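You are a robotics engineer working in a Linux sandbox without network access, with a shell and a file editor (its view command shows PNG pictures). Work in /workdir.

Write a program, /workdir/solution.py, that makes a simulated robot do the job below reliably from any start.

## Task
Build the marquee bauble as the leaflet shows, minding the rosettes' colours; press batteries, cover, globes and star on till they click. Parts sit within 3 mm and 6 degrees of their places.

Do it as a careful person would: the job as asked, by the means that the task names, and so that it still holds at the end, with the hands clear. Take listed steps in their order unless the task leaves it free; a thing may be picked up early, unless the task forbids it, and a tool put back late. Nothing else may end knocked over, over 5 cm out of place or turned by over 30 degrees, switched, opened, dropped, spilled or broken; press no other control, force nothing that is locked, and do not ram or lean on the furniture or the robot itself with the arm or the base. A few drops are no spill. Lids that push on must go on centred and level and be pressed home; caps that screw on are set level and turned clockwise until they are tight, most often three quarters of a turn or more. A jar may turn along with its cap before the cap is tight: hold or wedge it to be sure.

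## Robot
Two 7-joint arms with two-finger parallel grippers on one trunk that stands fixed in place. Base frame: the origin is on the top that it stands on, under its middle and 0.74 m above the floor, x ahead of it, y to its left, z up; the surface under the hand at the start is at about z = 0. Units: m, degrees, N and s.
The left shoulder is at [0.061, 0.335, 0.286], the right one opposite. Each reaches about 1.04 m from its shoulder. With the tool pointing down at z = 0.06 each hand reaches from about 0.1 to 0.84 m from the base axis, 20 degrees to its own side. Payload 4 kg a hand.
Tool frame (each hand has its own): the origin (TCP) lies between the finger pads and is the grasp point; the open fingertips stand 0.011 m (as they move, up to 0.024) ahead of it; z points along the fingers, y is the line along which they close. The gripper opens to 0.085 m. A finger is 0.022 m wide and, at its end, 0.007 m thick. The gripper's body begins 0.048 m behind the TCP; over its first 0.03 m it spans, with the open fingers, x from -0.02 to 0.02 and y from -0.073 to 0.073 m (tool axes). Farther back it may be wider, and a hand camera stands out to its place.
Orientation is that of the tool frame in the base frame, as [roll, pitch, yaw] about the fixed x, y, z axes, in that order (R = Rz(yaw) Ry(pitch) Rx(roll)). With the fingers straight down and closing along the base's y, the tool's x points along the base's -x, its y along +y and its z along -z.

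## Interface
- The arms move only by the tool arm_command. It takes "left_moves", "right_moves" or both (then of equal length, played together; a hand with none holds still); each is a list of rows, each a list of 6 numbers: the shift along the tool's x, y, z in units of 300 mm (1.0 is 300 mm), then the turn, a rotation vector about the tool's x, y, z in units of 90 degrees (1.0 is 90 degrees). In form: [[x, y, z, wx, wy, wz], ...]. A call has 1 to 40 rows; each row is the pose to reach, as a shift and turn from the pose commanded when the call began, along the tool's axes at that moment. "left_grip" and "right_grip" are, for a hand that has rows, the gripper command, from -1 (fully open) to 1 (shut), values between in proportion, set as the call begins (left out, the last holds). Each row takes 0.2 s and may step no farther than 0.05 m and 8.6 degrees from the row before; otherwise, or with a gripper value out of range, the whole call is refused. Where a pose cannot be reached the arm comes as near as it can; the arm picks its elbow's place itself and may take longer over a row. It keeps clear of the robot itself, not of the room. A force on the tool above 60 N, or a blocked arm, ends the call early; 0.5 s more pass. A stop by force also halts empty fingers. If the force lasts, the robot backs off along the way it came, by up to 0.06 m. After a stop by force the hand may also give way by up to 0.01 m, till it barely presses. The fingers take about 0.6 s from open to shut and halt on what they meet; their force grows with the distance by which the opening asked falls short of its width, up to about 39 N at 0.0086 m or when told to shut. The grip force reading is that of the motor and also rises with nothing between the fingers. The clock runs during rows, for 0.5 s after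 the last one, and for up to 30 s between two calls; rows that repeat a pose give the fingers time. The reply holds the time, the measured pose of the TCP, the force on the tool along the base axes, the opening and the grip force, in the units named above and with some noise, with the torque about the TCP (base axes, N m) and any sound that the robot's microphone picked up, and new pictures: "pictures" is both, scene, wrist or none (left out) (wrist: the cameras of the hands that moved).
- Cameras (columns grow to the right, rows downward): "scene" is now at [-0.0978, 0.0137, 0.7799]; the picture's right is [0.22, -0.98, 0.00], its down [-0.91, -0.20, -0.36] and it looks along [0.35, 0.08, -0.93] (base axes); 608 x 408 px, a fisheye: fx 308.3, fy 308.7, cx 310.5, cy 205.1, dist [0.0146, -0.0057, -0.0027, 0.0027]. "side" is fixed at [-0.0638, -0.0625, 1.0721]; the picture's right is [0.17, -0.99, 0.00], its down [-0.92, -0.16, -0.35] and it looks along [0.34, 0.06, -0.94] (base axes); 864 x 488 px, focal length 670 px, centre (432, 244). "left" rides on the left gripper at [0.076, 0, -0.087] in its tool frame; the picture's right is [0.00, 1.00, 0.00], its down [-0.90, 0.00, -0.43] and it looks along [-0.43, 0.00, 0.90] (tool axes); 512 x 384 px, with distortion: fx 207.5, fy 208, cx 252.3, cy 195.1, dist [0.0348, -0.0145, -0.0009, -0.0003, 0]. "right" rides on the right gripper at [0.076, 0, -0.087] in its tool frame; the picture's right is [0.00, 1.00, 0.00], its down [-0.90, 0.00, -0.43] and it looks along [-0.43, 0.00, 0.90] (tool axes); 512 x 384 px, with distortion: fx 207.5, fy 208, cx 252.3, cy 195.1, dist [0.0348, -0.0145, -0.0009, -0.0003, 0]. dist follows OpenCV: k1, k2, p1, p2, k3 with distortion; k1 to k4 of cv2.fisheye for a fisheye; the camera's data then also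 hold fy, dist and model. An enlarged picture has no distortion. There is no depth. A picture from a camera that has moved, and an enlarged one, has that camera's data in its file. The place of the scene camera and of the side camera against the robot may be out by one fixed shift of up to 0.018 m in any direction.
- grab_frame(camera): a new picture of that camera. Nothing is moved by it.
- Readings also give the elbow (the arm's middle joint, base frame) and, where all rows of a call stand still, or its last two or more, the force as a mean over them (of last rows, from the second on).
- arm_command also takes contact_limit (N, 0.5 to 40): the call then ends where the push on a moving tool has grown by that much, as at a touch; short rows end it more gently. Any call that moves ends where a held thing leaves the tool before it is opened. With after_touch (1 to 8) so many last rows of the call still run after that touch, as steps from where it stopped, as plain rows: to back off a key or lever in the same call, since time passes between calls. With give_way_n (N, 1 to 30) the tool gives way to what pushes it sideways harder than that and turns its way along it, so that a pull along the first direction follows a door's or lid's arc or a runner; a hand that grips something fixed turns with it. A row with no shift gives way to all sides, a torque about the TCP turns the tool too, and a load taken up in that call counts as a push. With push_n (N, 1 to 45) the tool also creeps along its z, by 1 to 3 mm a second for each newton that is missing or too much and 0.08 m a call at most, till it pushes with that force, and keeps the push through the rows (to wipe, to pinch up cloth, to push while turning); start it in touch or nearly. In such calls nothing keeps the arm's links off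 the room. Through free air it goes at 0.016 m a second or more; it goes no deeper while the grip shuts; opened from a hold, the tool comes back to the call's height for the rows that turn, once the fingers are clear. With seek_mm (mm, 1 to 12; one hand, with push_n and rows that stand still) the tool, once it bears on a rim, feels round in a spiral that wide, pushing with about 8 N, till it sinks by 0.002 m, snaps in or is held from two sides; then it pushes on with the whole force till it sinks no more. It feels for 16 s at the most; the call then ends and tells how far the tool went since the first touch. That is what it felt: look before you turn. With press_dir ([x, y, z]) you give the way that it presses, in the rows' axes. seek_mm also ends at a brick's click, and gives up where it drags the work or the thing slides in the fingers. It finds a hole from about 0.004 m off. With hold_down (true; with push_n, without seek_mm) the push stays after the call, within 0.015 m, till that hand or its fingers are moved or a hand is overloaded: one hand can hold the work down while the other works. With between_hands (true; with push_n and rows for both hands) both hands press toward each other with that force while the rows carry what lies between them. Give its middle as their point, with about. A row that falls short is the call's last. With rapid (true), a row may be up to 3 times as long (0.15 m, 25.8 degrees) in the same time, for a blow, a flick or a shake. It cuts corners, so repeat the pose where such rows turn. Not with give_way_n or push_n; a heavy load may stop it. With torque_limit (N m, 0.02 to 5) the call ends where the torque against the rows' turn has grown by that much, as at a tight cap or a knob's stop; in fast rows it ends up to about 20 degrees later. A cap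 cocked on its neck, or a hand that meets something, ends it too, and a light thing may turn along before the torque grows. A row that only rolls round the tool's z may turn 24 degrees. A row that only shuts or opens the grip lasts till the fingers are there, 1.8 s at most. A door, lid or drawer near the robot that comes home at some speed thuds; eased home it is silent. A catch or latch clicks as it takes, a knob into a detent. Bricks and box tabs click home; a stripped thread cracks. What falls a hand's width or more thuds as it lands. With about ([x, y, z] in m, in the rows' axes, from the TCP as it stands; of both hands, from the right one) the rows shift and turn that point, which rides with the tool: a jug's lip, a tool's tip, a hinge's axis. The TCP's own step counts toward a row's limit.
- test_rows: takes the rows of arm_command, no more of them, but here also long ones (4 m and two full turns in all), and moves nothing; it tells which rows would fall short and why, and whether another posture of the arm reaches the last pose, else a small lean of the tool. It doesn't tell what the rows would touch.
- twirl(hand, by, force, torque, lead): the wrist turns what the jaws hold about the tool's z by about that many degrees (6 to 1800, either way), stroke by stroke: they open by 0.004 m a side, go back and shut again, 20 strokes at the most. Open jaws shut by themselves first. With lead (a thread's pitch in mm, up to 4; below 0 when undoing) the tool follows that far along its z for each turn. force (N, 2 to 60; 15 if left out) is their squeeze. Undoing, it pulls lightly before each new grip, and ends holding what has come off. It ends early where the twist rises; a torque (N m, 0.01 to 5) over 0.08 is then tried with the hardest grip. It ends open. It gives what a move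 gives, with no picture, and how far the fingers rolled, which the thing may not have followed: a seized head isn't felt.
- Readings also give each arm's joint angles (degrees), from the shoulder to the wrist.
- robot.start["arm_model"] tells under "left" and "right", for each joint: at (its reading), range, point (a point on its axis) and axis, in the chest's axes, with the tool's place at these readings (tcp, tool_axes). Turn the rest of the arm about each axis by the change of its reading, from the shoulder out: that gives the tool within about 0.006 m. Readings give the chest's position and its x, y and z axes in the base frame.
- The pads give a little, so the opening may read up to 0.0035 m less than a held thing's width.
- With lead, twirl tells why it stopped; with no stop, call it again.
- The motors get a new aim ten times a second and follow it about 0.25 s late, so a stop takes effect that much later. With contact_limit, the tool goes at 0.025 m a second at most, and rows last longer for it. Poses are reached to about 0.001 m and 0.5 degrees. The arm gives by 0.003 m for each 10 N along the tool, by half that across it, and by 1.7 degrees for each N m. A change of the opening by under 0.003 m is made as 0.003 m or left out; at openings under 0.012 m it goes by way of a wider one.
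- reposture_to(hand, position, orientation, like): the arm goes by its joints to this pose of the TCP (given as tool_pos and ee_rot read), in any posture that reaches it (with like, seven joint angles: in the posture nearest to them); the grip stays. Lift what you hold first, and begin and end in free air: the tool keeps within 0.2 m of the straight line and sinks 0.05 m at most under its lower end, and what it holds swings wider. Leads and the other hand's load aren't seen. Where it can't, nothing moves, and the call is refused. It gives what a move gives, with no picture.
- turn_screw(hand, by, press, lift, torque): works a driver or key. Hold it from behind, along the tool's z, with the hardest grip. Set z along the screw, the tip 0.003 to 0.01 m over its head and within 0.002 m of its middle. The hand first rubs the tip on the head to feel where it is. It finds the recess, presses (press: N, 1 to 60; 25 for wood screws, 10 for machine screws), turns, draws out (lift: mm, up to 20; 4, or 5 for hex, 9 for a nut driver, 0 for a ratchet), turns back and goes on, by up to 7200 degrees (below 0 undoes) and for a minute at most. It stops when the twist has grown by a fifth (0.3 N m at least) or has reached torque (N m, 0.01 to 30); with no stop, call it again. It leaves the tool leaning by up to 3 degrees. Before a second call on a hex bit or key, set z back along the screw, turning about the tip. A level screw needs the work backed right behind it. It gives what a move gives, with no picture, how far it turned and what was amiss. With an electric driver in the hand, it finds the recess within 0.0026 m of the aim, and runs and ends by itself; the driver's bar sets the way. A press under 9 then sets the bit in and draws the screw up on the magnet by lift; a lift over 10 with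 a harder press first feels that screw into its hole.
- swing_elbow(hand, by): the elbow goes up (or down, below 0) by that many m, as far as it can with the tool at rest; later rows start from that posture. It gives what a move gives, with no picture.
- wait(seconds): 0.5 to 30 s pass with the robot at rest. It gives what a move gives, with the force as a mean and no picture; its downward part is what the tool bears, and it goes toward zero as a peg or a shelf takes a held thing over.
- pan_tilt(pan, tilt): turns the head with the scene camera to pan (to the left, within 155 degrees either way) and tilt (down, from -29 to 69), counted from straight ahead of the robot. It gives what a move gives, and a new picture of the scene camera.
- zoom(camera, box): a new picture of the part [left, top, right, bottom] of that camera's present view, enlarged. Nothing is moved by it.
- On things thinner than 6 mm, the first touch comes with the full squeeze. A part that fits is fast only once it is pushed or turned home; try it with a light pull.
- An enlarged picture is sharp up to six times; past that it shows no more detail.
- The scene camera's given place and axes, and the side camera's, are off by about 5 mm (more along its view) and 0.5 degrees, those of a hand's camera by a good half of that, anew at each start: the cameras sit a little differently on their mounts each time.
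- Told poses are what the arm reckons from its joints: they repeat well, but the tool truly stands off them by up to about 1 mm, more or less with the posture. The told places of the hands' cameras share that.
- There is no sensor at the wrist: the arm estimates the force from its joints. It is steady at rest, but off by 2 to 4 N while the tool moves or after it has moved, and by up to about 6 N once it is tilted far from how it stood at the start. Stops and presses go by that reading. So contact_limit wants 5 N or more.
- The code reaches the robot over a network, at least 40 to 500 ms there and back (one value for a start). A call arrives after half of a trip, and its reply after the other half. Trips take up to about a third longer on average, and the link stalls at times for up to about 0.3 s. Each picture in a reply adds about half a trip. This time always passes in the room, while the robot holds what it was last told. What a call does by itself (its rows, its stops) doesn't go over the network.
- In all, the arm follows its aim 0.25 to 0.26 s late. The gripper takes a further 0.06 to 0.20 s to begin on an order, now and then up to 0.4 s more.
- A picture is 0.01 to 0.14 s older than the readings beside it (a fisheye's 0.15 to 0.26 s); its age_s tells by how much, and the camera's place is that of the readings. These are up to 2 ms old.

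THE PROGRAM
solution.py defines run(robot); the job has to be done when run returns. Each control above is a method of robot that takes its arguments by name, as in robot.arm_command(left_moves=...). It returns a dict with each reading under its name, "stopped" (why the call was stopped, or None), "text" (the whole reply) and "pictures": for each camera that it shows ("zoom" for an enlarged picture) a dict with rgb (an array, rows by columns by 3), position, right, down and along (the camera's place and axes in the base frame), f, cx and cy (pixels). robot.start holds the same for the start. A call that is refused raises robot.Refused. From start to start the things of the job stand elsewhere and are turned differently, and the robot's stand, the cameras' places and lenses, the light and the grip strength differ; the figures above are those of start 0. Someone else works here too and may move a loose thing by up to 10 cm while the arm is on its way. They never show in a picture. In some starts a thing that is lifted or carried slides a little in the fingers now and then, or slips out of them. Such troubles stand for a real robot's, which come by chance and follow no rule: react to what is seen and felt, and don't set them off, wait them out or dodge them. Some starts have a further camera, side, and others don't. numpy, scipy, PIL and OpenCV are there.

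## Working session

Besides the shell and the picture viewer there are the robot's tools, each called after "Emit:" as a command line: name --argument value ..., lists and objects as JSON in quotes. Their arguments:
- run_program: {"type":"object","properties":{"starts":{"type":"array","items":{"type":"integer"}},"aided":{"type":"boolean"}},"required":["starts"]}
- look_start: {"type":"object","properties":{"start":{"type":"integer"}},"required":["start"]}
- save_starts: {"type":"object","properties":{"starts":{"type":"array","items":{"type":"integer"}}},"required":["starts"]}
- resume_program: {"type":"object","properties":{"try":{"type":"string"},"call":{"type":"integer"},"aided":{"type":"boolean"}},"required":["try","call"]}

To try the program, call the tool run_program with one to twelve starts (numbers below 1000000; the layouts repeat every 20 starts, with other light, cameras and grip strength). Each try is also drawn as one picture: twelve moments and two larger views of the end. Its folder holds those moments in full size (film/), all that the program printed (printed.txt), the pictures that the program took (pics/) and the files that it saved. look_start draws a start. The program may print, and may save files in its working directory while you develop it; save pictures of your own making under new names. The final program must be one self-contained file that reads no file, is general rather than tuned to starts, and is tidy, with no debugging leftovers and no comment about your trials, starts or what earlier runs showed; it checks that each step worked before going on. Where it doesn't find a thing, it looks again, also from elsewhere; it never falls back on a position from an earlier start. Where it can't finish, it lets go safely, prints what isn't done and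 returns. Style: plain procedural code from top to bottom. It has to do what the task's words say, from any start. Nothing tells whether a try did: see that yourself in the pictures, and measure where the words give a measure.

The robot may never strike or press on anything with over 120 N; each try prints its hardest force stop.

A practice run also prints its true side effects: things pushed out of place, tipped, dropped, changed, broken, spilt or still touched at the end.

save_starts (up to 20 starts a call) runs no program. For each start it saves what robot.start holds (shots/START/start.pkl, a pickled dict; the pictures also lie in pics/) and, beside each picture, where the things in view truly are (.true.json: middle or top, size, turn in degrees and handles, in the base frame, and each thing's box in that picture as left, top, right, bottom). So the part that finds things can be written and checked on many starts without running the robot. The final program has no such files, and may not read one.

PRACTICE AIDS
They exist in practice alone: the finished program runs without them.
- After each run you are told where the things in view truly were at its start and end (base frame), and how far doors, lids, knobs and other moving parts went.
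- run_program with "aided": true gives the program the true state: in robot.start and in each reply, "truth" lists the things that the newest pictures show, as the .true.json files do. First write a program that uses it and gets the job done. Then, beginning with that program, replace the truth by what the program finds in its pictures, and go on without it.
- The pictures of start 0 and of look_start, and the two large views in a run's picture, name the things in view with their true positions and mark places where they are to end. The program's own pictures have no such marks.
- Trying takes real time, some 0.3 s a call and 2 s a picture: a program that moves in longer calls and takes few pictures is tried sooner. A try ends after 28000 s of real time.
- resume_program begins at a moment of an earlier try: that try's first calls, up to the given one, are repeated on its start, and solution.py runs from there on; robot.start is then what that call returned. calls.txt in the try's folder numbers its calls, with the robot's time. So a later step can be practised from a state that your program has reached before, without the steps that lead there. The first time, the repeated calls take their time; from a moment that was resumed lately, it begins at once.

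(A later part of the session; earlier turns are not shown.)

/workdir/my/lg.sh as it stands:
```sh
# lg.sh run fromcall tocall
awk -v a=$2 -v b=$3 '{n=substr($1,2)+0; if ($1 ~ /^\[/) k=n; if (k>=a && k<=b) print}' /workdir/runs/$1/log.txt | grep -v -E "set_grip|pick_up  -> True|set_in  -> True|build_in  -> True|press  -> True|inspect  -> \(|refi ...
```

Emit:
run_program --starts '[0,1,3,4,5,6,15,18]' --aided true

```text
start 0: the program ran to its end; ended at 253 s after 181 calls; force stops 0; side effects: none; picture: runs/015_start0/film.png
truly, at the start (base frame, m): plaid insert middle [0.44, 0.363, 0.019], turned -140.0 degrees; paper rosette middle [0.477, -0.19, 0.016], turned -90.0 degrees; paper rosette middle [0.402, -0.265, 0.016], turned -90.0 degrees; paper rosette middle [0.477, -0.34, 0.016], turned -90.0 degrees; paper rosette middle [0.402, -0.34, 0.016], turned -90.0 degrees; paper rosette middle [0.477, -0.265, 0.016], turned -90.0 degrees; paper rosette middle [0.402, -0.19, 0.016], turned -90.0 degrees; light globe middle [0.368, -0.142, 0.019], turned 1.0 degrees; light globe middle [0.435, -0.438, 0.013], turned -112.0 degrees; light globe middle [0.252, -0.144, 0.019], turned -176.0 degrees; light globe middle [0.311, -0.408, 0.019], turned 171.0 degrees; light globe middle [0.302, -0.343, 0.019], turned -144.0 degrees; light globe middle [0.316, -0.195, 0.019], turned -78.0 degrees; glitter star middle [0.136, 0.206, 0.007], turned -148.0 degrees; battery middle [0.273, 0.32, 0.013], turned -90.0 degrees; battery middle [0.273, 0.23, 0.013], turned -90.0 degrees
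truly, at the end (base frame, m): plaid insert middle [0.44, 0.363, 0.019], turned -140.0 degrees; paper rosette middle [0.477, -0.19, 0.016], turned -90.0 degrees; paper rosette middle [0.402, -0.265, 0.016], turned -90.0 degrees; paper rosette middle [0.477, -0.34, 0.016], turned -90.0 degrees; paper rosette middle [0.402, -0.34, 0.016], turned -90.0 degrees; paper rosette middle [0.477, -0.265, 0.016], turned -90.0 degrees; paper rosette middle [0.402, -0.19, 0.016], turned -90.0 degrees; light globe middle [0.368, -0.147, 0.018], turned -61.0 degrees; light globe middle [0.435, -0.438, 0.013], turned -112.0 degrees; light globe middle [0.252, -0.139, 0.018], turned 123.0 degrees; light globe middle [0.308, -0.424, 0.013], turned -112.0 degrees; light globe middle [0.305, -0.347, 0.018], turned -82.0 degrees; light globe middle [0.312, -0.196, 0.018], turned -140.0 degrees; glitter star middle [0.136, 0.206, 0.007], turned -148.0 degrees; battery middle [0.273, 0.32, 0.013], turned -90.0 degrees; battery middle [0.494, -0.02, 0.023], turned -92.0 degrees
Not done: battery, cover, insert, gold rosette, green rosette, red rosette, gold rosette, green rosette, red rosette, globe, globe, globe, globe, globe, globe, star
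t=253 calls=181 pics=63 cpu=75

start 1: the program ran to its end; ended at 302 s after 187 calls; force stops 0; side effects: none; picture: runs/015_start1/film.png
truly, at the start (base frame, m): plaid insert middle [0.473, 0.342, 0.021], turned 92.0 degrees; paper rosette middle [0.477, -0.19, 0.016], turned -90.0 degrees; paper rosette middle [0.402, -0.265, 0.016], turned -90.0 degrees; paper rosette middle [0.477, -0.34, 0.016], turned -90.0 degrees; paper rosette middle [0.402, -0.34, 0.016], turned -90.0 degrees; paper rosette middle [0.477, -0.265, 0.016], turned -90.0 degrees; paper rosette middle [0.402, -0.19, 0.016], turned -90.0 degrees; light globe middle [0.346, -0.279, 0.018], turned -65.0 degrees; light globe middle [0.447, -0.448, 0.013], turned -94.0 degrees; light globe middle [0.31, -0.408, 0.018], turned -166.0 degrees; light globe middle [0.282, -0.187, 0.018], turned -10.0 degrees; light globe middle [0.344, -0.355, 0.018], turned -39.0 degrees; light globe middle [0.25, -0.228, 0.018], turned 99.0 degrees; glitter star middle [0.125, 0.093, 0.007], turned -122.0 degrees; battery middle [0.273, 0.32, 0.013], turned -90.0 degrees; battery middle [0.273, 0.23, 0.013], turned -90.0 degrees
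truly, at the end (base frame, m): plaid insert middle [0.473, 0.342, 0.021], turned 92.0 degrees; paper rosette middle [0.477, -0.19, 0.016], turned -90.0 degrees; paper rosette middle [0.402, -0.265, 0.016], turned -90.0 degrees; paper rosette middle [0.477, -0.34, 0.016], turned -90.0 degrees; paper rosette middle [0.402, -0.34, 0.016], turned -90.0 degrees; paper rosette middle [0.477, -0.265, 0.016], turned -90.0 degrees; paper rosette middle [0.402, -0.19, 0.016], turned -90.0 degrees; light globe middle [0.346, -0.279, 0.018], turned -65.0 degrees; light globe middle [0.447, -0.448, 0.013], turned -94.0 degrees; light globe middle [0.31, -0.408, 0.018], turned -166.0 degrees; light globe middle [0.282, -0.187, 0.018], turned -10.0 degrees; light globe middle [0.344, -0.355, 0.018], turned -39.0 degrees; light globe middle [0.25, -0.228, 0.018], turned 99.0 degrees; glitter star middle [0.125, 0.093, 0.007], turned -122.0 degrees; battery middle [0.273, 0.32, 0.013], turned -90.0 degrees; battery middle [0.493, -0.015, 0.023], turned -90.0 degrees
Not done: battery, cover, insert, gold rosette, green rosette, red rosette, gold rosette, green rosette, red rosette, globe, globe, globe, globe, globe, globe, star
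t=302 calls=187 pics=67 cpu=77

start 3: the program ran to its end; ended at 249 s after 175 calls; force stops 0; side effects: none; picture: runs/015_start3/film.png
truly, at the start (base frame, m): plaid insert middle [0.417, 0.275, 0.024], turned -90.0 degrees; paper rosette middle [0.477, -0.19, 0.016], turned -90.0 degrees; paper rosette middle [0.402, -0.265, 0.016], turned -90.0 degrees; paper rosette middle [0.477, -0.34, 0.016], turned -90.0 degrees; paper rosette middle [0.402, -0.34, 0.016], turned -90.0 degrees; paper rosette middle [0.477, -0.265, 0.016], turned -90.0 degrees; paper rosette middle [0.402, -0.19, 0.016], turned -90.0 degrees; light globe middle [0.29, -0.365, 0.018], turned 161.0 degrees; light globe middle [0.479, -0.439, 0.012], turned -102.0 degrees; light globe middle [0.293, -0.273, 0.018], turned -57.0 degrees; light globe middle [0.345, -0.143, 0.018], turned -169.0 degrees; light globe middle [0.395, -0.405, 0.018], turned -151.0 degrees; light globe middle [0.292, -0.433, 0.012], turned -84.0 degrees; glitter star middle [0.143, 0.018, 0.007], turned 158.0 degrees; battery middle [0.273, 0.32, 0.013], turned -90.0 degrees; battery middle [0.273, 0.23, 0.013], turned -90.0 degrees
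truly, at the end (base frame, m): plaid insert middle [0.417, 0.275, 0.024], turned -90.0 degrees; paper rosette middle [0.477, -0.19, 0.016], turned -90.0 degrees; paper rosette middle [0.402, -0.265, 0.016], turned -90.0 degrees; paper rosette middle [0.477, -0.34, 0.016], turned -90.0 degrees; paper rosette middle [0.402, -0.34, 0.016], turned -90.0 degrees; paper rosette middle [0.477, -0.265, 0.016], turned -90.0 degrees; paper rosette middle [0.402, -0.19, 0.016], turned -90.0 degrees; light globe middle [0.29, -0.365, 0.018], turned 161.0 degrees; light globe middle [0.479, -0.439, 0.012], turned -102.0 degrees; light globe middle [0.293, -0.273, 0.018], turned -57.0 degrees; light globe middle [0.345, -0.143, 0.018], turned -169.0 degrees; light globe middle [0.395, -0.405, 0.018], turned -151.0 degrees; light globe middle [0.292, -0.433, 0.012], turned -84.0 degrees; glitter star middle [0.143, 0.018, 0.007], turned 158.0 degrees; battery middle [0.273, 0.32, 0.013], turned -90.0 degrees; battery middle [0.493, -0.016, 0.023], turned -90.0 degrees
Not done: battery, cover, insert, gold rosette, green rosette, red rosette, gold rosette, green rosette, red rosette, globe, globe, globe, globe, globe, globe, star
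t=249 calls=175 pics=61 cpu=69

start 4: the program ran to its end; ended at 279 s after 177 calls; force stops 0; side effects: none; picture: runs/015_start4/film.png
truly, at the start (base frame, m): plaid insert middle [0.446, 0.359, 0.019], turned 46.0 degrees; paper rosette middle [0.477, -0.19, 0.016], turned -90.0 degrees; paper rosette middle [0.402, -0.265, 0.016], turned -90.0 degrees; paper rosette middle [0.477, -0.34, 0.016], turned -90.0 degrees; paper rosette middle [0.402, -0.34, 0.016], turned -90.0 degrees; paper rosette middle [0.477, -0.265, 0.016], turned -90.0 degrees; paper rosette middle [0.402, -0.19, 0.016], turned -90.0 degrees; light globe middle [0.317, -0.272, 0.018], turned -57.0 degrees; light globe middle [0.359, -0.426, 0.013], turned -119.0 degrees; light globe middle [0.545, -0.328, 0.013], turned -26.0 degrees; light globe middle [0.215, -0.412, 0.012], turned 148.0 degrees; light globe middle [0.442, -0.398, 0.018], turned -108.0 degrees; light globe middle [0.294, -0.369, 0.018], turned -154.0 degrees; glitter star middle [0.115, 0.139, 0.007], turned -140.0 degrees; battery middle [0.273, 0.32, 0.013], turned -90.0 degrees; battery middle [0.273, 0.23, 0.013], turned -90.0 degrees
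truly, at the end (base frame, m): plaid insert middle [0.446, 0.359, 0.019], turned 46.0 degrees; paper rosette middle [0.477, -0.19, 0.016], turned -90.0 degrees; paper rosette middle [0.402, -0.265, 0.016], turned -90.0 degrees; paper rosette middle [0.477, -0.34, 0.016], turned -90.0 degrees; paper rosette middle [0.402, -0.34, 0.016], turned -90.0 degrees; paper rosette middle [0.477, -0.265, 0.016], turned -90.0 degrees; paper rosette middle [0.402, -0.19, 0.016], turned -90.0 degrees; light globe middle [0.317, -0.272, 0.018], turned -57.0 degrees; light globe middle [0.359, -0.426, 0.013], turned -119.0 degrees; light globe middle [0.545, -0.328, 0.013], turned -26.0 degrees; light globe middle [0.215, -0.412, 0.012], turned 148.0 degrees; light globe middle [0.442, -0.398, 0.018], turned -108.0 degrees; light globe middle [0.294, -0.369, 0.018], turned -154.0 degrees; glitter star middle [0.115, 0.139, 0.007], turned -140.0 degrees; battery middle [0.273, 0.32, 0.013], turned -90.0 degrees; battery middle [0.493, -0.016, 0.023], turned -91.0 degrees
Not done: battery, cover, insert, gold rosette, green rosette, red rosette, gold rosette, green rosette, red rosette, globe, globe, globe, globe, globe, globe, star
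t=279 calls=177 pics=63 cpu=73

start 5: the program ran to its end; ended at 1155 s after 816 calls; force stops 0; side effects: none; picture: runs/015_start5/film.png
truly, at the start (base frame, m): plaid insert middle [0.442, 0.269, 0.018], turned 60.0 degrees; paper rosette middle [0.477, -0.29, 0.016], turned -90.0 degrees; paper rosette middle [0.402, -0.365, 0.016], turned -90.0 degrees; paper rosette middle [0.477, -0.44, 0.016], turned -90.0 degrees; paper rosette middle [0.402, -0.44, 0.016], turned -90.0 degrees; paper rosette middle [0.477, -0.365, 0.016], turned -90.0 degrees; paper rosette middle [0.402, -0.29, 0.016], turned -90.0 degrees; light globe middle [0.542, -0.418, 0.012], turned 18.0 degrees; light globe middle [0.566, -0.506, 0.012], turned -50.0 degrees; light globe middle [0.249, -0.251, 0.018], turned -161.0 degrees; light globe middle [0.311, -0.354, 0.019], turned -1.0 degrees; light globe middle [0.22, -0.39, 0.012], turned 158.0 degrees; light globe middle [0.314, -0.255, 0.018], turned -49.0 degrees; glitter star middle [0.196, -0.036, 0.007], turned 136.0 degrees; battery middle [0.273, 0.22, 0.013], turned -90.0 degrees; battery middle [0.273, 0.13, 0.013], turned -90.0 degrees
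truly, at the end (base frame, m): plaid insert middle [0.349, -0.112, 0.029], turned 88.0 degrees; paper rosette middle [0.351, -0.053, 0.024], turned -46.0 degrees; paper rosette middle [0.399, -0.144, 0.024], turned -64.0 degrees; paper rosette middle [0.295, -0.141, 0.024], turned -46.0 degrees; paper rosette middle [0.346, -0.172, 0.024], turned -48.0 degrees; paper rosette middle [0.298, -0.081, 0.024], turned -47.0 degrees; paper rosette middle [0.402, -0.084, 0.024], turned -63.0 degrees; light globe middle [0.297, -0.08, 0.043], turned -40.0 degrees; light globe middle [0.35, -0.052, 0.043], turned 155.0 degrees; light globe middle [0.345, -0.172, 0.043], turned -40.0 degrees; light globe middle [0.401, -0.084, 0.043], turned -88.0 degrees; light globe middle [0.295, -0.14, 0.043], turned -73.0 degrees; light globe middle [0.399, -0.144, 0.043], turned -38.0 degrees; glitter star middle [0.349, -0.115, 0.038], turned -163.0 degrees; battery middle [0.462, -0.116, 0.023], turned -92.0 degrees; battery middle [0.487, -0.117, 0.023], turned -93.0 degrees
The bauble is built.
t=1154 calls=816 pics=135 cpu=125

start 6: the program ran to its end; ended at 186 s after 143 calls; force stops 0; side effects: none; picture: runs/015_start6/film.png
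truly, at the start (base frame, m): plaid insert middle [0.449, 0.4, 0.02], turned 178.0 degrees; paper rosette middle [0.477, -0.14, 0.016], turned -90.0 degrees; paper rosette middle [0.402, -0.215, 0.016], turned -90.0 degrees; paper rosette middle [0.477, -0.29, 0.016], turned -90.0 degrees; paper rosette middle [0.402, -0.29, 0.016], turned -90.0 degrees; paper rosette middle [0.477, -0.215, 0.016], turned -90.0 degrees; paper rosette middle [0.402, -0.14, 0.016], turned -90.0 degrees; light globe middle [0.431, -0.356, 0.018], turned -68.0 degrees; light globe middle [0.331, -0.279, 0.019], turned -1.0 degrees; light globe middle [0.575, -0.221, 0.012], turned -31.0 degrees; light globe middle [0.291, -0.382, 0.012], turned -51.0 degrees; light globe middle [0.217, -0.262, 0.012], turned 167.0 degrees; light globe middle [0.216, -0.127, 0.012], turned 161.0 degrees; glitter star middle [0.166, 0.158, 0.007], turned 10.0 degrees; battery middle [0.273, 0.37, 0.013], turned -90.0 degrees; battery middle [0.273, 0.28, 0.013], turned -90.0 degrees
truly, at the end (base frame, m): plaid insert middle [0.449, 0.4, 0.02], turned 178.0 degrees; paper rosette middle [0.477, -0.14, 0.016], turned -90.0 degrees; paper rosette middle [0.402, -0.215, 0.016], turned -90.0 degrees; paper rosette middle [0.477, -0.29, 0.016], turned -90.0 degrees; paper rosette middle [0.402, -0.29, 0.016], turned -90.0 degrees; paper rosette middle [0.477, -0.215, 0.016], turned -90.0 degrees; paper rosette middle [0.402, -0.14, 0.016], turned -90.0 degrees; light globe middle [0.431, -0.356, 0.018], turned -68.0 degrees; light globe middle [0.331, -0.279, 0.019], turned -1.0 degrees; light globe middle [0.575, -0.221, 0.012], turned -31.0 degrees; light globe middle [0.291, -0.382, 0.012], turned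 -51.0 degrees; light globe middle [0.217, -0.262, 0.012], turned 167.0 degrees; light globe middle [0.216, -0.127, 0.012], turned 161.0 degrees; glitter star middle [0.166, 0.158, 0.007], turned 10.0 degrees; battery middle [0.273, 0.37, 0.013], turned -90.0 degrees; battery middle [0.273, 0.28, 0.013], turned -90.0 degrees
Not done: battery, battery, cover, insert, gold rosette, green rosette, red rosette, gold rosette, green rosette, red rosette, globe, globe, globe, globe, globe, globe, star
t=186 calls=143 pics=59 cpu=78

start 15: the program ran to its end; ended at 169 s after 109 calls; force stops 0; side effects: none; picture: runs/015_start15/film.png
truly, at the start (base frame, m): plaid insert middle [0.418, 0.447, 0.02], turned 170.0 degrees; paper rosette middle [0.477, -0.09, 0.016], turned -90.0 degrees; paper rosette middle [0.402, -0.165, 0.016], turned -90.0 degrees; paper rosette middle [0.477, -0.24, 0.016], turned -90.0 degrees; paper rosette middle [0.402, -0.24, 0.016], turned -90.0 degrees; paper rosette middle [0.477, -0.165, 0.016], turned -90.0 degrees; paper rosette middle [0.402, -0.09, 0.016], turned -90.0 degrees; light globe middle [0.218, 0.028, 0.012], turned 131.0 degrees; light globe middle [0.345, -0.075, 0.018], turned -174.0 degrees; light globe middle [0.351, -0.273, 0.018], turned -18.0 degrees; light globe middle [0.541, -0.282, 0.013], turned -40.0 degrees; light globe middle [0.278, -0.212, 0.018], turned 17.0 degrees; light globe middle [0.274, -0.284, 0.018], turned 101.0 degrees; glitter star middle [0.172, 0.368, 0.007], turned -148.0 degrees; battery middle [0.273, 0.42, 0.013], turned -90.0 degrees; battery middle [0.273, 0.33, 0.013], turned -90.0 degrees
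truly, at the end (base frame, m): plaid insert middle [0.418, 0.447, 0.02], turned 170.0 degrees; paper rosette middle [0.477, -0.09, 0.016], turned -90.0 degrees; paper rosette middle [0.402, -0.165, 0.016], turned -90.0 degrees; paper rosette middle [0.477, -0.24, 0.016], turned -90.0 degrees; paper rosette middle [0.402, -0.24, 0.016], turned -90.0 degrees; paper rosette middle [0.477, -0.165, 0.016], turned -90.0 degrees; paper rosette middle [0.402, -0.09, 0.016], turned -90.0 degrees; light globe middle [0.218, 0.028, 0.012], turned 131.0 degrees; light globe middle [0.345, -0.075, 0.018], turned -174.0 degrees; light globe middle [0.351, -0.273, 0.018], turned -18.0 degrees; light globe middle [0.541, -0.282, 0.013], turned -40.0 degrees; light globe middle [0.278, -0.212, 0.018], turned 17.0 degrees; light globe middle [0.274, -0.284, 0.018], turned 101.0 degrees; glitter star middle [0.172, 0.368, 0.007], turned -148.0 degrees; battery middle [0.273, 0.42, 0.013], turned -90.0 degrees; battery middle [0.273, 0.33, 0.013], turned -90.0 degrees
Not done: battery, battery, cover, insert, gold rosette, green rosette, red rosette, gold rosette, green rosette, red rosette, globe, globe, globe, globe, globe, globe, star
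t=169 calls=109 pics=46 cpu=59

start 18: the program ran to its end; ended at 281 s after 224 calls; force stops 0; side effects: none; picture: runs/015_start18/film.png
truly, at the start (base frame, m): plaid insert middle [0.474, 0.349, 0.02], turned -14.0 degrees; paper rosette middle [0.477, -0.19, 0.016], turned -90.0 degrees; paper rosette middle [0.402, -0.265, 0.016], turned -90.0 degrees; paper rosette middle [0.477, -0.34, 0.016], turned -90.0 degrees; paper rosette middle [0.402, -0.34, 0.016], turned -90.0 degrees; paper rosette middle [0.477, -0.265, 0.016], turned -90.0 degrees; paper rosette middle [0.402, -0.19, 0.016], turned -90.0 degrees; light globe middle [0.266, -0.448, 0.012], turned -90.0 degrees; light globe middle [0.526, -0.289, 0.019], turned 111.0 degrees; light globe middle [0.403, -0.432, 0.013], turned -131.0 degrees; light globe middle [0.246, -0.316, 0.019], turned 121.0 degrees; light globe middle [0.264, -0.164, 0.019], turned -25.0 degrees; light globe middle [0.329, -0.454, 0.013], turned -60.0 degrees; glitter star middle [0.124, 0.227, 0.007], turned -88.0 degrees; battery middle [0.273, 0.32, 0.013], turned -90.0 degrees; battery middle [0.273, 0.23, 0.013], turned -90.0 degrees
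truly, at the end (base frame, m): plaid insert middle [0.474, 0.349, 0.02], turned -14.0 degrees; paper rosette middle [0.477, -0.19, 0.016], turned -90.0 degrees; paper rosette middle [0.402, -0.265, 0.016], turned -90.0 degrees; paper rosette middle [0.477, -0.34, 0.016], turned -90.0 degrees; paper rosette middle [0.402, -0.34, 0.016], turned -90.0 degrees; paper rosette middle [0.477, -0.265, 0.016], turned -90.0 degrees; paper rosette middle [0.402, -0.19, 0.016], turned -90.0 degrees; light globe middle [0.266, -0.448, 0.012], turned -90.0 degrees; light globe middle [0.522, -0.291, 0.018], turned 172.0 degrees; light globe middle [0.403, -0.432, 0.013], turned -131.0 degrees; light globe middle [0.242, -0.318, 0.018], turned -178.0 degrees; light globe middle [0.262, -0.168, 0.018], turned -87.0 degrees; light globe middle [0.329, -0.454, 0.013], turned -60.0 degrees; glitter star middle [0.124, 0.227, 0.007], turned -88.0 degrees; battery middle [0.273, 0.32, 0.013], turned -90.0 degrees; battery middle [0.492, -0.014, 0.023], turned -90.0 degrees
Not done: battery, cover, insert, gold rosette, green rosette, red rosette, gold rosette, green rosette, red rosette, globe, globe, globe, globe, globe, globe, star
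t=281 calls=224 pics=74 cpu=86
```

```bash
cd /workdir; sh my/lg.sh 015_start15 20 50 170; grep -c . runs/015_start0/log.txt; sh my/lg.sh 015_start0 60 75 170; sed -n '/^def sightings/,/^$/p' my/src/g_search.py
```

```text
[23] calibrate right -> True [352.1 84.4 0.]y-0.2l[0. -0.] [-2.2 -0.2 -3. -0. -0.2 0.] q0.98 cpu3
[23] survey 
[27] build_in battery [139.5 0. 29.5]y-90.0l[0. 0.]
[27] pick_up battery [272.8 332. 10.1]y90.2l[0. 0.1] False
[27] plan_grasp -> None 
[27] pick_up -> False 
[27] pick_up battery [272.4 422.7 10.]y90.0l[-0. 0.1] False
[27] plan_grasp -> None 
[27] pick_up -> False 
[27] pick_up battery [204. -394.6 10.]y83.0l[-0. -0.] False
[27] plan_grasp -> None 
[27] pick_up -> False 
[27] pick_up battery [280.3 -487.3 10.4]y168.0l[0. 0.] False
[28] plan_grasp -> (right,[280.3 -487.3 30.9]y-12.0l[0. -0.],0.0283,14.3) 
[31] inspect -> None 
[32] inspect -> None 
[32] pick_up -> False 
[32] survey 
[36] pick_up battery [272.8 332. 10.1]y90.3l[0. 0.1] False
[36] plan_grasp -> None 
[36] pick_up -> False 
[36] pick_up battery [272.4 422.7 10.]y90.0l[-0. 0.1] False
[36] plan_grasp -> None 
[36] pick_up -> False 
[36] pick_up battery [204. -394.6 10.]y83.0l[-0. -0.] False
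[36] plan_grasp -> None 
[36] pick_up -> False 
[36] pick_up battery [284. -488.3 10.2]y167.7l[0. 0.] False
[37] plan_grasp -> (right,[284. -488.3 30.7]y-12.3l[0. -0.],0.0283,14.3) 
[40] inspect -> None 
[41] refit -> ([212.1 -397.7 8.5]y75.8l[6.4 -13.5],0.634) (pic41) 
[41] inspect -> None 
[41] pick_up -> False 
[41] sweep (battery)
161
[60] ~ {'push_n': 12} [492.8 -15.8 53.5] F [1. 2.3 10.6] heard: snap 
[62] build_in battery [114.1 0. 29.5]y-90.0l[0. 0.]
[62] pick_up battery [273.1 322.4 10.]y89.8l[-0. 0.1] False
[62] plan_grasp -> None 
[62] pick_up -> False 
[62] pick_up battery [262.2 -577. 10.2]y158.8l[-0.1 0.] False
[65] plan_grasp -> (right,[262.2 -577. 30.7]y-21.2l[-0.1 0.],0.0283,14.3) 
[68] inspect -> None 
[69] refit -> ([210.3 -497. 8.7]y76.3l[-8.8 -12.],0.613) (pic69) 
[69] refit -> ([210.3 -497. 8.7]y76.3l[-8.8 -12.],0.613) (pic69) 
[69] refit -> ([206.7 -522.7 8.2]y75.8l[-8.8 -12.1],0.604) (pic69) 
[69] inspect -> None 
[69] pick_up -> False 
[69] pick_up battery [318.7 -597.5 10.1]y158.8l[0. 0.] False
[70] plan_grasp -> (right,[318.8 -597.5 30.6]y-21.2l[0. -0.],0.0283,14.3) 
[73] inspect -> None 
[74] inspect -> None 
[74] pick_up -> False 
[74] survey 
def sightings(picture, name, middle, reach, most):
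    """The likeliest poses of such things in the picture, each with a score and the agreement of its outline."""
    found = []
    for score, pose in hunches(picture, name, middle, reach):
        if len(found) == most:
            break
        if name == "tray" or (looks_like(picture, name, pose) and not out_of_question(picture, name, pose[:3, 3])):
            spans = (8, 5, 3, 1.5, 1) if size_of(name) > 0.04 else (4, 2.5, 1.5, 1)
            pose, quality = fit([picture], SHAPES[name], pose, SLACK[name], spans=spans)
            found.append((score * quality, quality, pose))
    return sorted(found, key=lambda entry: -entry[0])
```

```bash
cd /workdir/my/src; wc -l *.py; cat a_head.py e_parts.py
```

```text
   49 a_head.py
   80 b_geom.py
  189 c_motion.py
   50 d_camera.py
  128 e_parts.py
  132 f_vision.py
  105 g_search.py
  138 h_plan.py
  181 i_look.py
  362 j_work.py
 1414 total
"""Builds the marquee bauble: batteries, cover, insert, rosettes, globes and star, in the leaflet's order."""
import contextlib
import functools
import heapq
import itertools
import re

import cv2
import numpy as np
from scipy.ndimage import map_coordinates, maximum_filter
from scipy.optimize import least_squares
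from scipy.spatial.transform import Rotation

MM = 0.001
UP = np.array([0.0, 0.0, 1.0])
HANDS = ("left", "right")

# The robot.
SHOULDER = {"left": np.array([0.061, 0.335, 0.286]), "right": np.array([0.061, -0.335, 0.286])}
SIDE = {"left": 1, "right": -1}
WRIST_BEHIND_TCP = 0.31
WRIST_REACH = (0.25, 0.705)
CROSSING = 0.28         # how far a hand may go over to the other side
ARM_RADIUS = 0.075
CAMERA_IN_TOOL = np.array([0.076, 0.0, -0.0865])
CAMERA_AXES_IN_TOOL = np.array([[0.0, -0.903, -0.43], [1.0, 0.0, 0.0], [0.0, -0.43, 0.903]])
FULL_OPENING = 0.085
PARKED_JOINTS = [-45.0, 10.0, -25.0, 104.0, 4.0, 72.0, 110.0]

# The way of working.
CARRY_HEIGHT = 0.125    # of the TCP, on the way from one place to another
STAND_OFF = 0.07        # how far short of a thing the hand takes its last look
STANDING_LEAN = 62      # the most that the tool leans to stand a globe on its neck
ROOMY = 15.0            # a gap in millimetres that is as good as any
SURE_SCORE = 0.35       # sightings over this count as obstacles
GOOD_FIT = 0.7          # the share of an outline that a close look has to bear out

# What the program knows at the moment; filled in as it goes.
aim = {}        # hand -> commanded pose of the TCP
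latest = {}     # the newest readings
lens = {}       # camera -> correction of its told place and axes
plains = {}     # camera -> its newest plain picture
site = {}       # poses of the mat and the tray, and the free spots on the mat
bumps = []      # places where the fingertips met something unseen
shunned = []    # hands and poses that the arm did not get to
loose = {}      # name -> scores and poses of such things as were seen lying about
placed = []     # name and pose in the tray's frame of what has been built in
held = {}       # the thing in hand: name, hand, width, its pose in the tool frame, the tool's pose at the pick
clicks = []     # the times at which something was heard to snap home


# ---------------------------------------------------------------- shapes

def prism(corners, bottom, top):
    """The corners of an upright prism, from millimetres."""
    return np.array([[x, y, z] for x, y in corners for z in (bottom, top)]) * MM


def cylinder(radius, bottom, top, middle=(0.0, 0.0)):
    angles = np.linspace(0, 2 * np.pi, 32 + int(radius), endpoint=False)
    return prism(radius * np.column_stack([np.cos(angles), np.sin(angles)]) + middle, bottom, top)


def block(xs, ys, bottom, top):
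    return prism([(x, y) for x in xs for y in ys], bottom, top)


def ball(radius):
    heights = np.linspace(-1, 1, 1500)
    angles = np.arange(len(heights)) * np.pi * (3 - np.sqrt(5))
    rings = np.sqrt(1 - heights ** 2)
    return radius * MM * np.column_stack([rings * np.cos(angles), rings * np.sin(angles), heights])


def disc(radius, height, middle=(0.0, 0.0)):
    return cylinder(radius, height - 0.05, height, middle)


def star_point(angle, tip, notch):
    corners = [tip * level(angle), notch * level(angle + 36), np.zeros(3), notch * level(angle - 36)]
    return prism([corner[:2] for corner in corners], -0.7, 0)


# What sets a piece off from its surroundings: weights of its shares of red, green and blue, and of its brightness.
# Where a tint has two sets of weights, either may show the edge.
TINTS = {"red": [(1, -1, 0, 0)], "green": [(-1, 1, 0, 0)], "blue": [(-1, 0, 1, 0)], "gold": [(0, 1.5, -1.5, 0)],
         "wood": [(0.7, 0.7, -1.4, 0)], "light": [(0, 0, 0, 0.4)], "dark": [(0, 0, 0, -0.4)],
         "glitter": [(0, 1.2, -1.2, 0), (0, 0, 0, 0.5)], "white": [(0, 0, 0, 1.2), (0, 0, 0, -1.2)]}

# The tray's frame: on the table under its middle, x towards the battery box. Sizes are in millimetres.
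POST_ANGLES = (30, -30, -90, -150, 150, 90)
POSTS = [60 * level(angle)[:2] for angle in POST_ANGLES]
BOX_AHEAD = 126.8
BOX_SIDES = ((BOX_AHEAD - 34, BOX_AHEAD + 34), (-31, 31))

# Each thing as convex pieces in its own frame. Later pieces hide earlier ones; those without a tint only hide.
SHAPES = {
    "tray": [("gold", block(*BOX_SIDES, 6.3, 33)), ("red", cylinder(96.1, 6, 29.1)),
             ("gold", block(*BOX_SIDES, 31, 33))],
    "posts": [piece for post in POSTS for piece in
              (("light", disc(10.4, 18, post)), (None, cylinder(6.6, 18, 33, post)), ("gold", disc(2.2, 34, post)))],
    "battery": [("blue", cylinder(7.15, -24.2, 24.2)[:, [2, 0, 1]])],
    "cover": [("gold", block((-34, 34), (-28.4, 28.4), -2.5, 0)), ("gold", block((-19, 19), (-7, 7), 0, 10))],
    "insert": [("light", disc(91, 0))] + [("dark", disc(6.85, 0, post)) for post in POSTS]
              + [("wood", cylinder(8.75, 0, 17))],
    "red rosette": [("red", cylinder(20, -2, 2))],
    "green rosette": [("green", cylinder(19.85, -2, 2))],
    "gold rosette": [("gold", cylinder(20, -2, 2))],
    "globe": [("white", ball(13.5)), ("white", cylinder(9.05, -19.5, -9))],
    "star": [("glitter", star_point(angle, 24.9, 13.6)) for angle in range(0, 360, 72)],
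}

# How a thing lies about: its usual height, its tilt, and the turn after which it looks the same (0: any turn).
RESTS = {"tray": (0, 0, 360), "battery": (13.2, 0, 180), "cover": (14, 0, 180), "insert": (13, 0, 60),
         "red rosette": (15.5, 0, 0), "green rosette": (15.5, 0, 0), "gold rosette": (15.5, 0, 0),
         "globe": (19.5, 82, 360), "star": (20, 0, 72)}

# How far off a rough pose may be: along x, y and z in millimetres, and about them in degrees.
SLACK = {name: (9, 9, 4, 3, 3, 20) for name in RESTS}
SLACK |= {"tray": (9, 9, 0.01, 0.01, 0.01, 9), "insert": (9, 9, 9, 9, 9, 20), "globe": (9, 9, 4, 6, 6, 20)}
LENS_SLACK = (3, 3, 4, 0.4, 0.4, 0.4)

# Shares of red, green and blue in a thing's colour, and the half axes of an oval on it that shows the colour.
COLOURS = {"battery": (0.2, 0.36, 0.44), "cover": (0.46, 0.37, 0.17), "star": (0.46, 0.36, 0.18),
           "red rosette": (0.58, 0.21, 0.21), "green rosette": (0.26, 0.44, 0.3), "gold rosette": (0.48, 0.36, 0.16),
           "globe": (0.35, 0.335, 0.315), "insert": (0.35, 0.335, 0.315)}
INSIDE = {"battery": (21, 5, 0), "cover": (18, 15, 0), "star": (9, 9, 0), "red rosette": (14, 14, 0),
          "green rosette": (14, 14, 0), "gold rosette": (14, 14, 0), "insert": (35, 35, 0)}

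# What stands around the tray, in its frame: the mat, the leaflet that leans back from its foot, and the wall.
MAT = block((-107, 185), (-397, 397), 0, 6)
LEAFLET_AHEAD, LEAFLET_HALF, LEAFLET_TOP, LEAFLET_SLOPE = 204, 215, 260, 0.577
WALL_AHEAD = 390


def finger_blocks(width):
    """The fingers' rough shape in the tool frame."""
    inner, tip = width / 2 / MM, fingertip(width) / MM
    return [block((-half, half), (side * inner, side * (inner + thick)), tip - back, tip - front)
            for side in (-1, 1) for half, thick, front, back in ((11, 7, 0, 10), (11, 13, 10, 42), (19, 30, 42, 72))]


def hand_blocks(width):
    """The rough shape of the fingers, the gripper's body, the wrist and the camera."""
    half = 40 + 0.4 * width / MM
    return finger_blocks(width) + [block((-22, 22), (-half, half), -80, -46), block((-46, 46), (-46, 46), -320, -80),
                                   block((50, 110), (-28, 28), -128, -72)]


def tray_solids():
    """The tray's floor, posts and rim and the box's walls, as convex pieces."""
    (near, far), (right, left) = BOX_SIDES
    rim = [prism([radius * level(angle + side)[:2] for radius in (93, 96.5) for side in (0, 15)], 6, 29)
           for angle in range(0, 360, 15)]
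    walls = [block(xs, (right, left), 6, 33) for xs in ((near, near + 3.5), (far - 3.5, far))]
    walls += [block((near, far), ys, 6, 33) for ys in ((right, right + 3.5), (left - 3.5, left))]
    posts = [cylinder(radius, 9, top, post) for post in POSTS for radius, top in ((10.4, 18), (6.3, 34))]
    return [cylinder(96, 6, 9), cylinder(12, 9, 18), block(*BOX_SIDES, 6, 20)] + rim + walls + posts


GLOBE_LENGTH = 33.0

# How each thing is held: the point between the pads, the width there, how much less the jaws are asked for,
# how far the fingertips may reach past the point, the sides for the camera, and how far the tool may lean.
ROUND = range(0, 360, 15)
GRIPS = {"battery": ((0, 0, 0), 14.3, 9, (3.5,), (0, 180), 15),
         "cover": ((0, 0, 6), 14.1, 9, (3.5,), (0, 180), 10),
         "insert": ((0, 0, 11), 17.6, 9, (7,), ROUND, 15),
         "globe": ((0, 0, 0), 27, 4, (6.5, 4.5), ROUND, 30),
         "star": ((3.2, 0, -2.75), 43.4, 5, (5.5, 4), (90, 270), 35)}
GRIPS |= {name: ((0, 0, 0), 40, 3, (3.2, 1.2), ROUND, 15) for name in SHAPES if "rosette" in name}

# How each thing goes in: its height when it rests in its seat, how far above that it begins to mate,
# how high over its origin it is pressed (None: it only lies there), and the turn after which it fits as well.
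SEATS = {"battery": (29.5, 5, 7.2, 360), "cover": (35.5, 4, 10, 180), "insert": (21, 16, None, 180),
         "globe": (47, 6, 13.5, 15), "star": (46, 6, 0, 72)}
SEATS |= {name: (23, 13, None, 15) for name in SHAPES if "rosette" in name}
```

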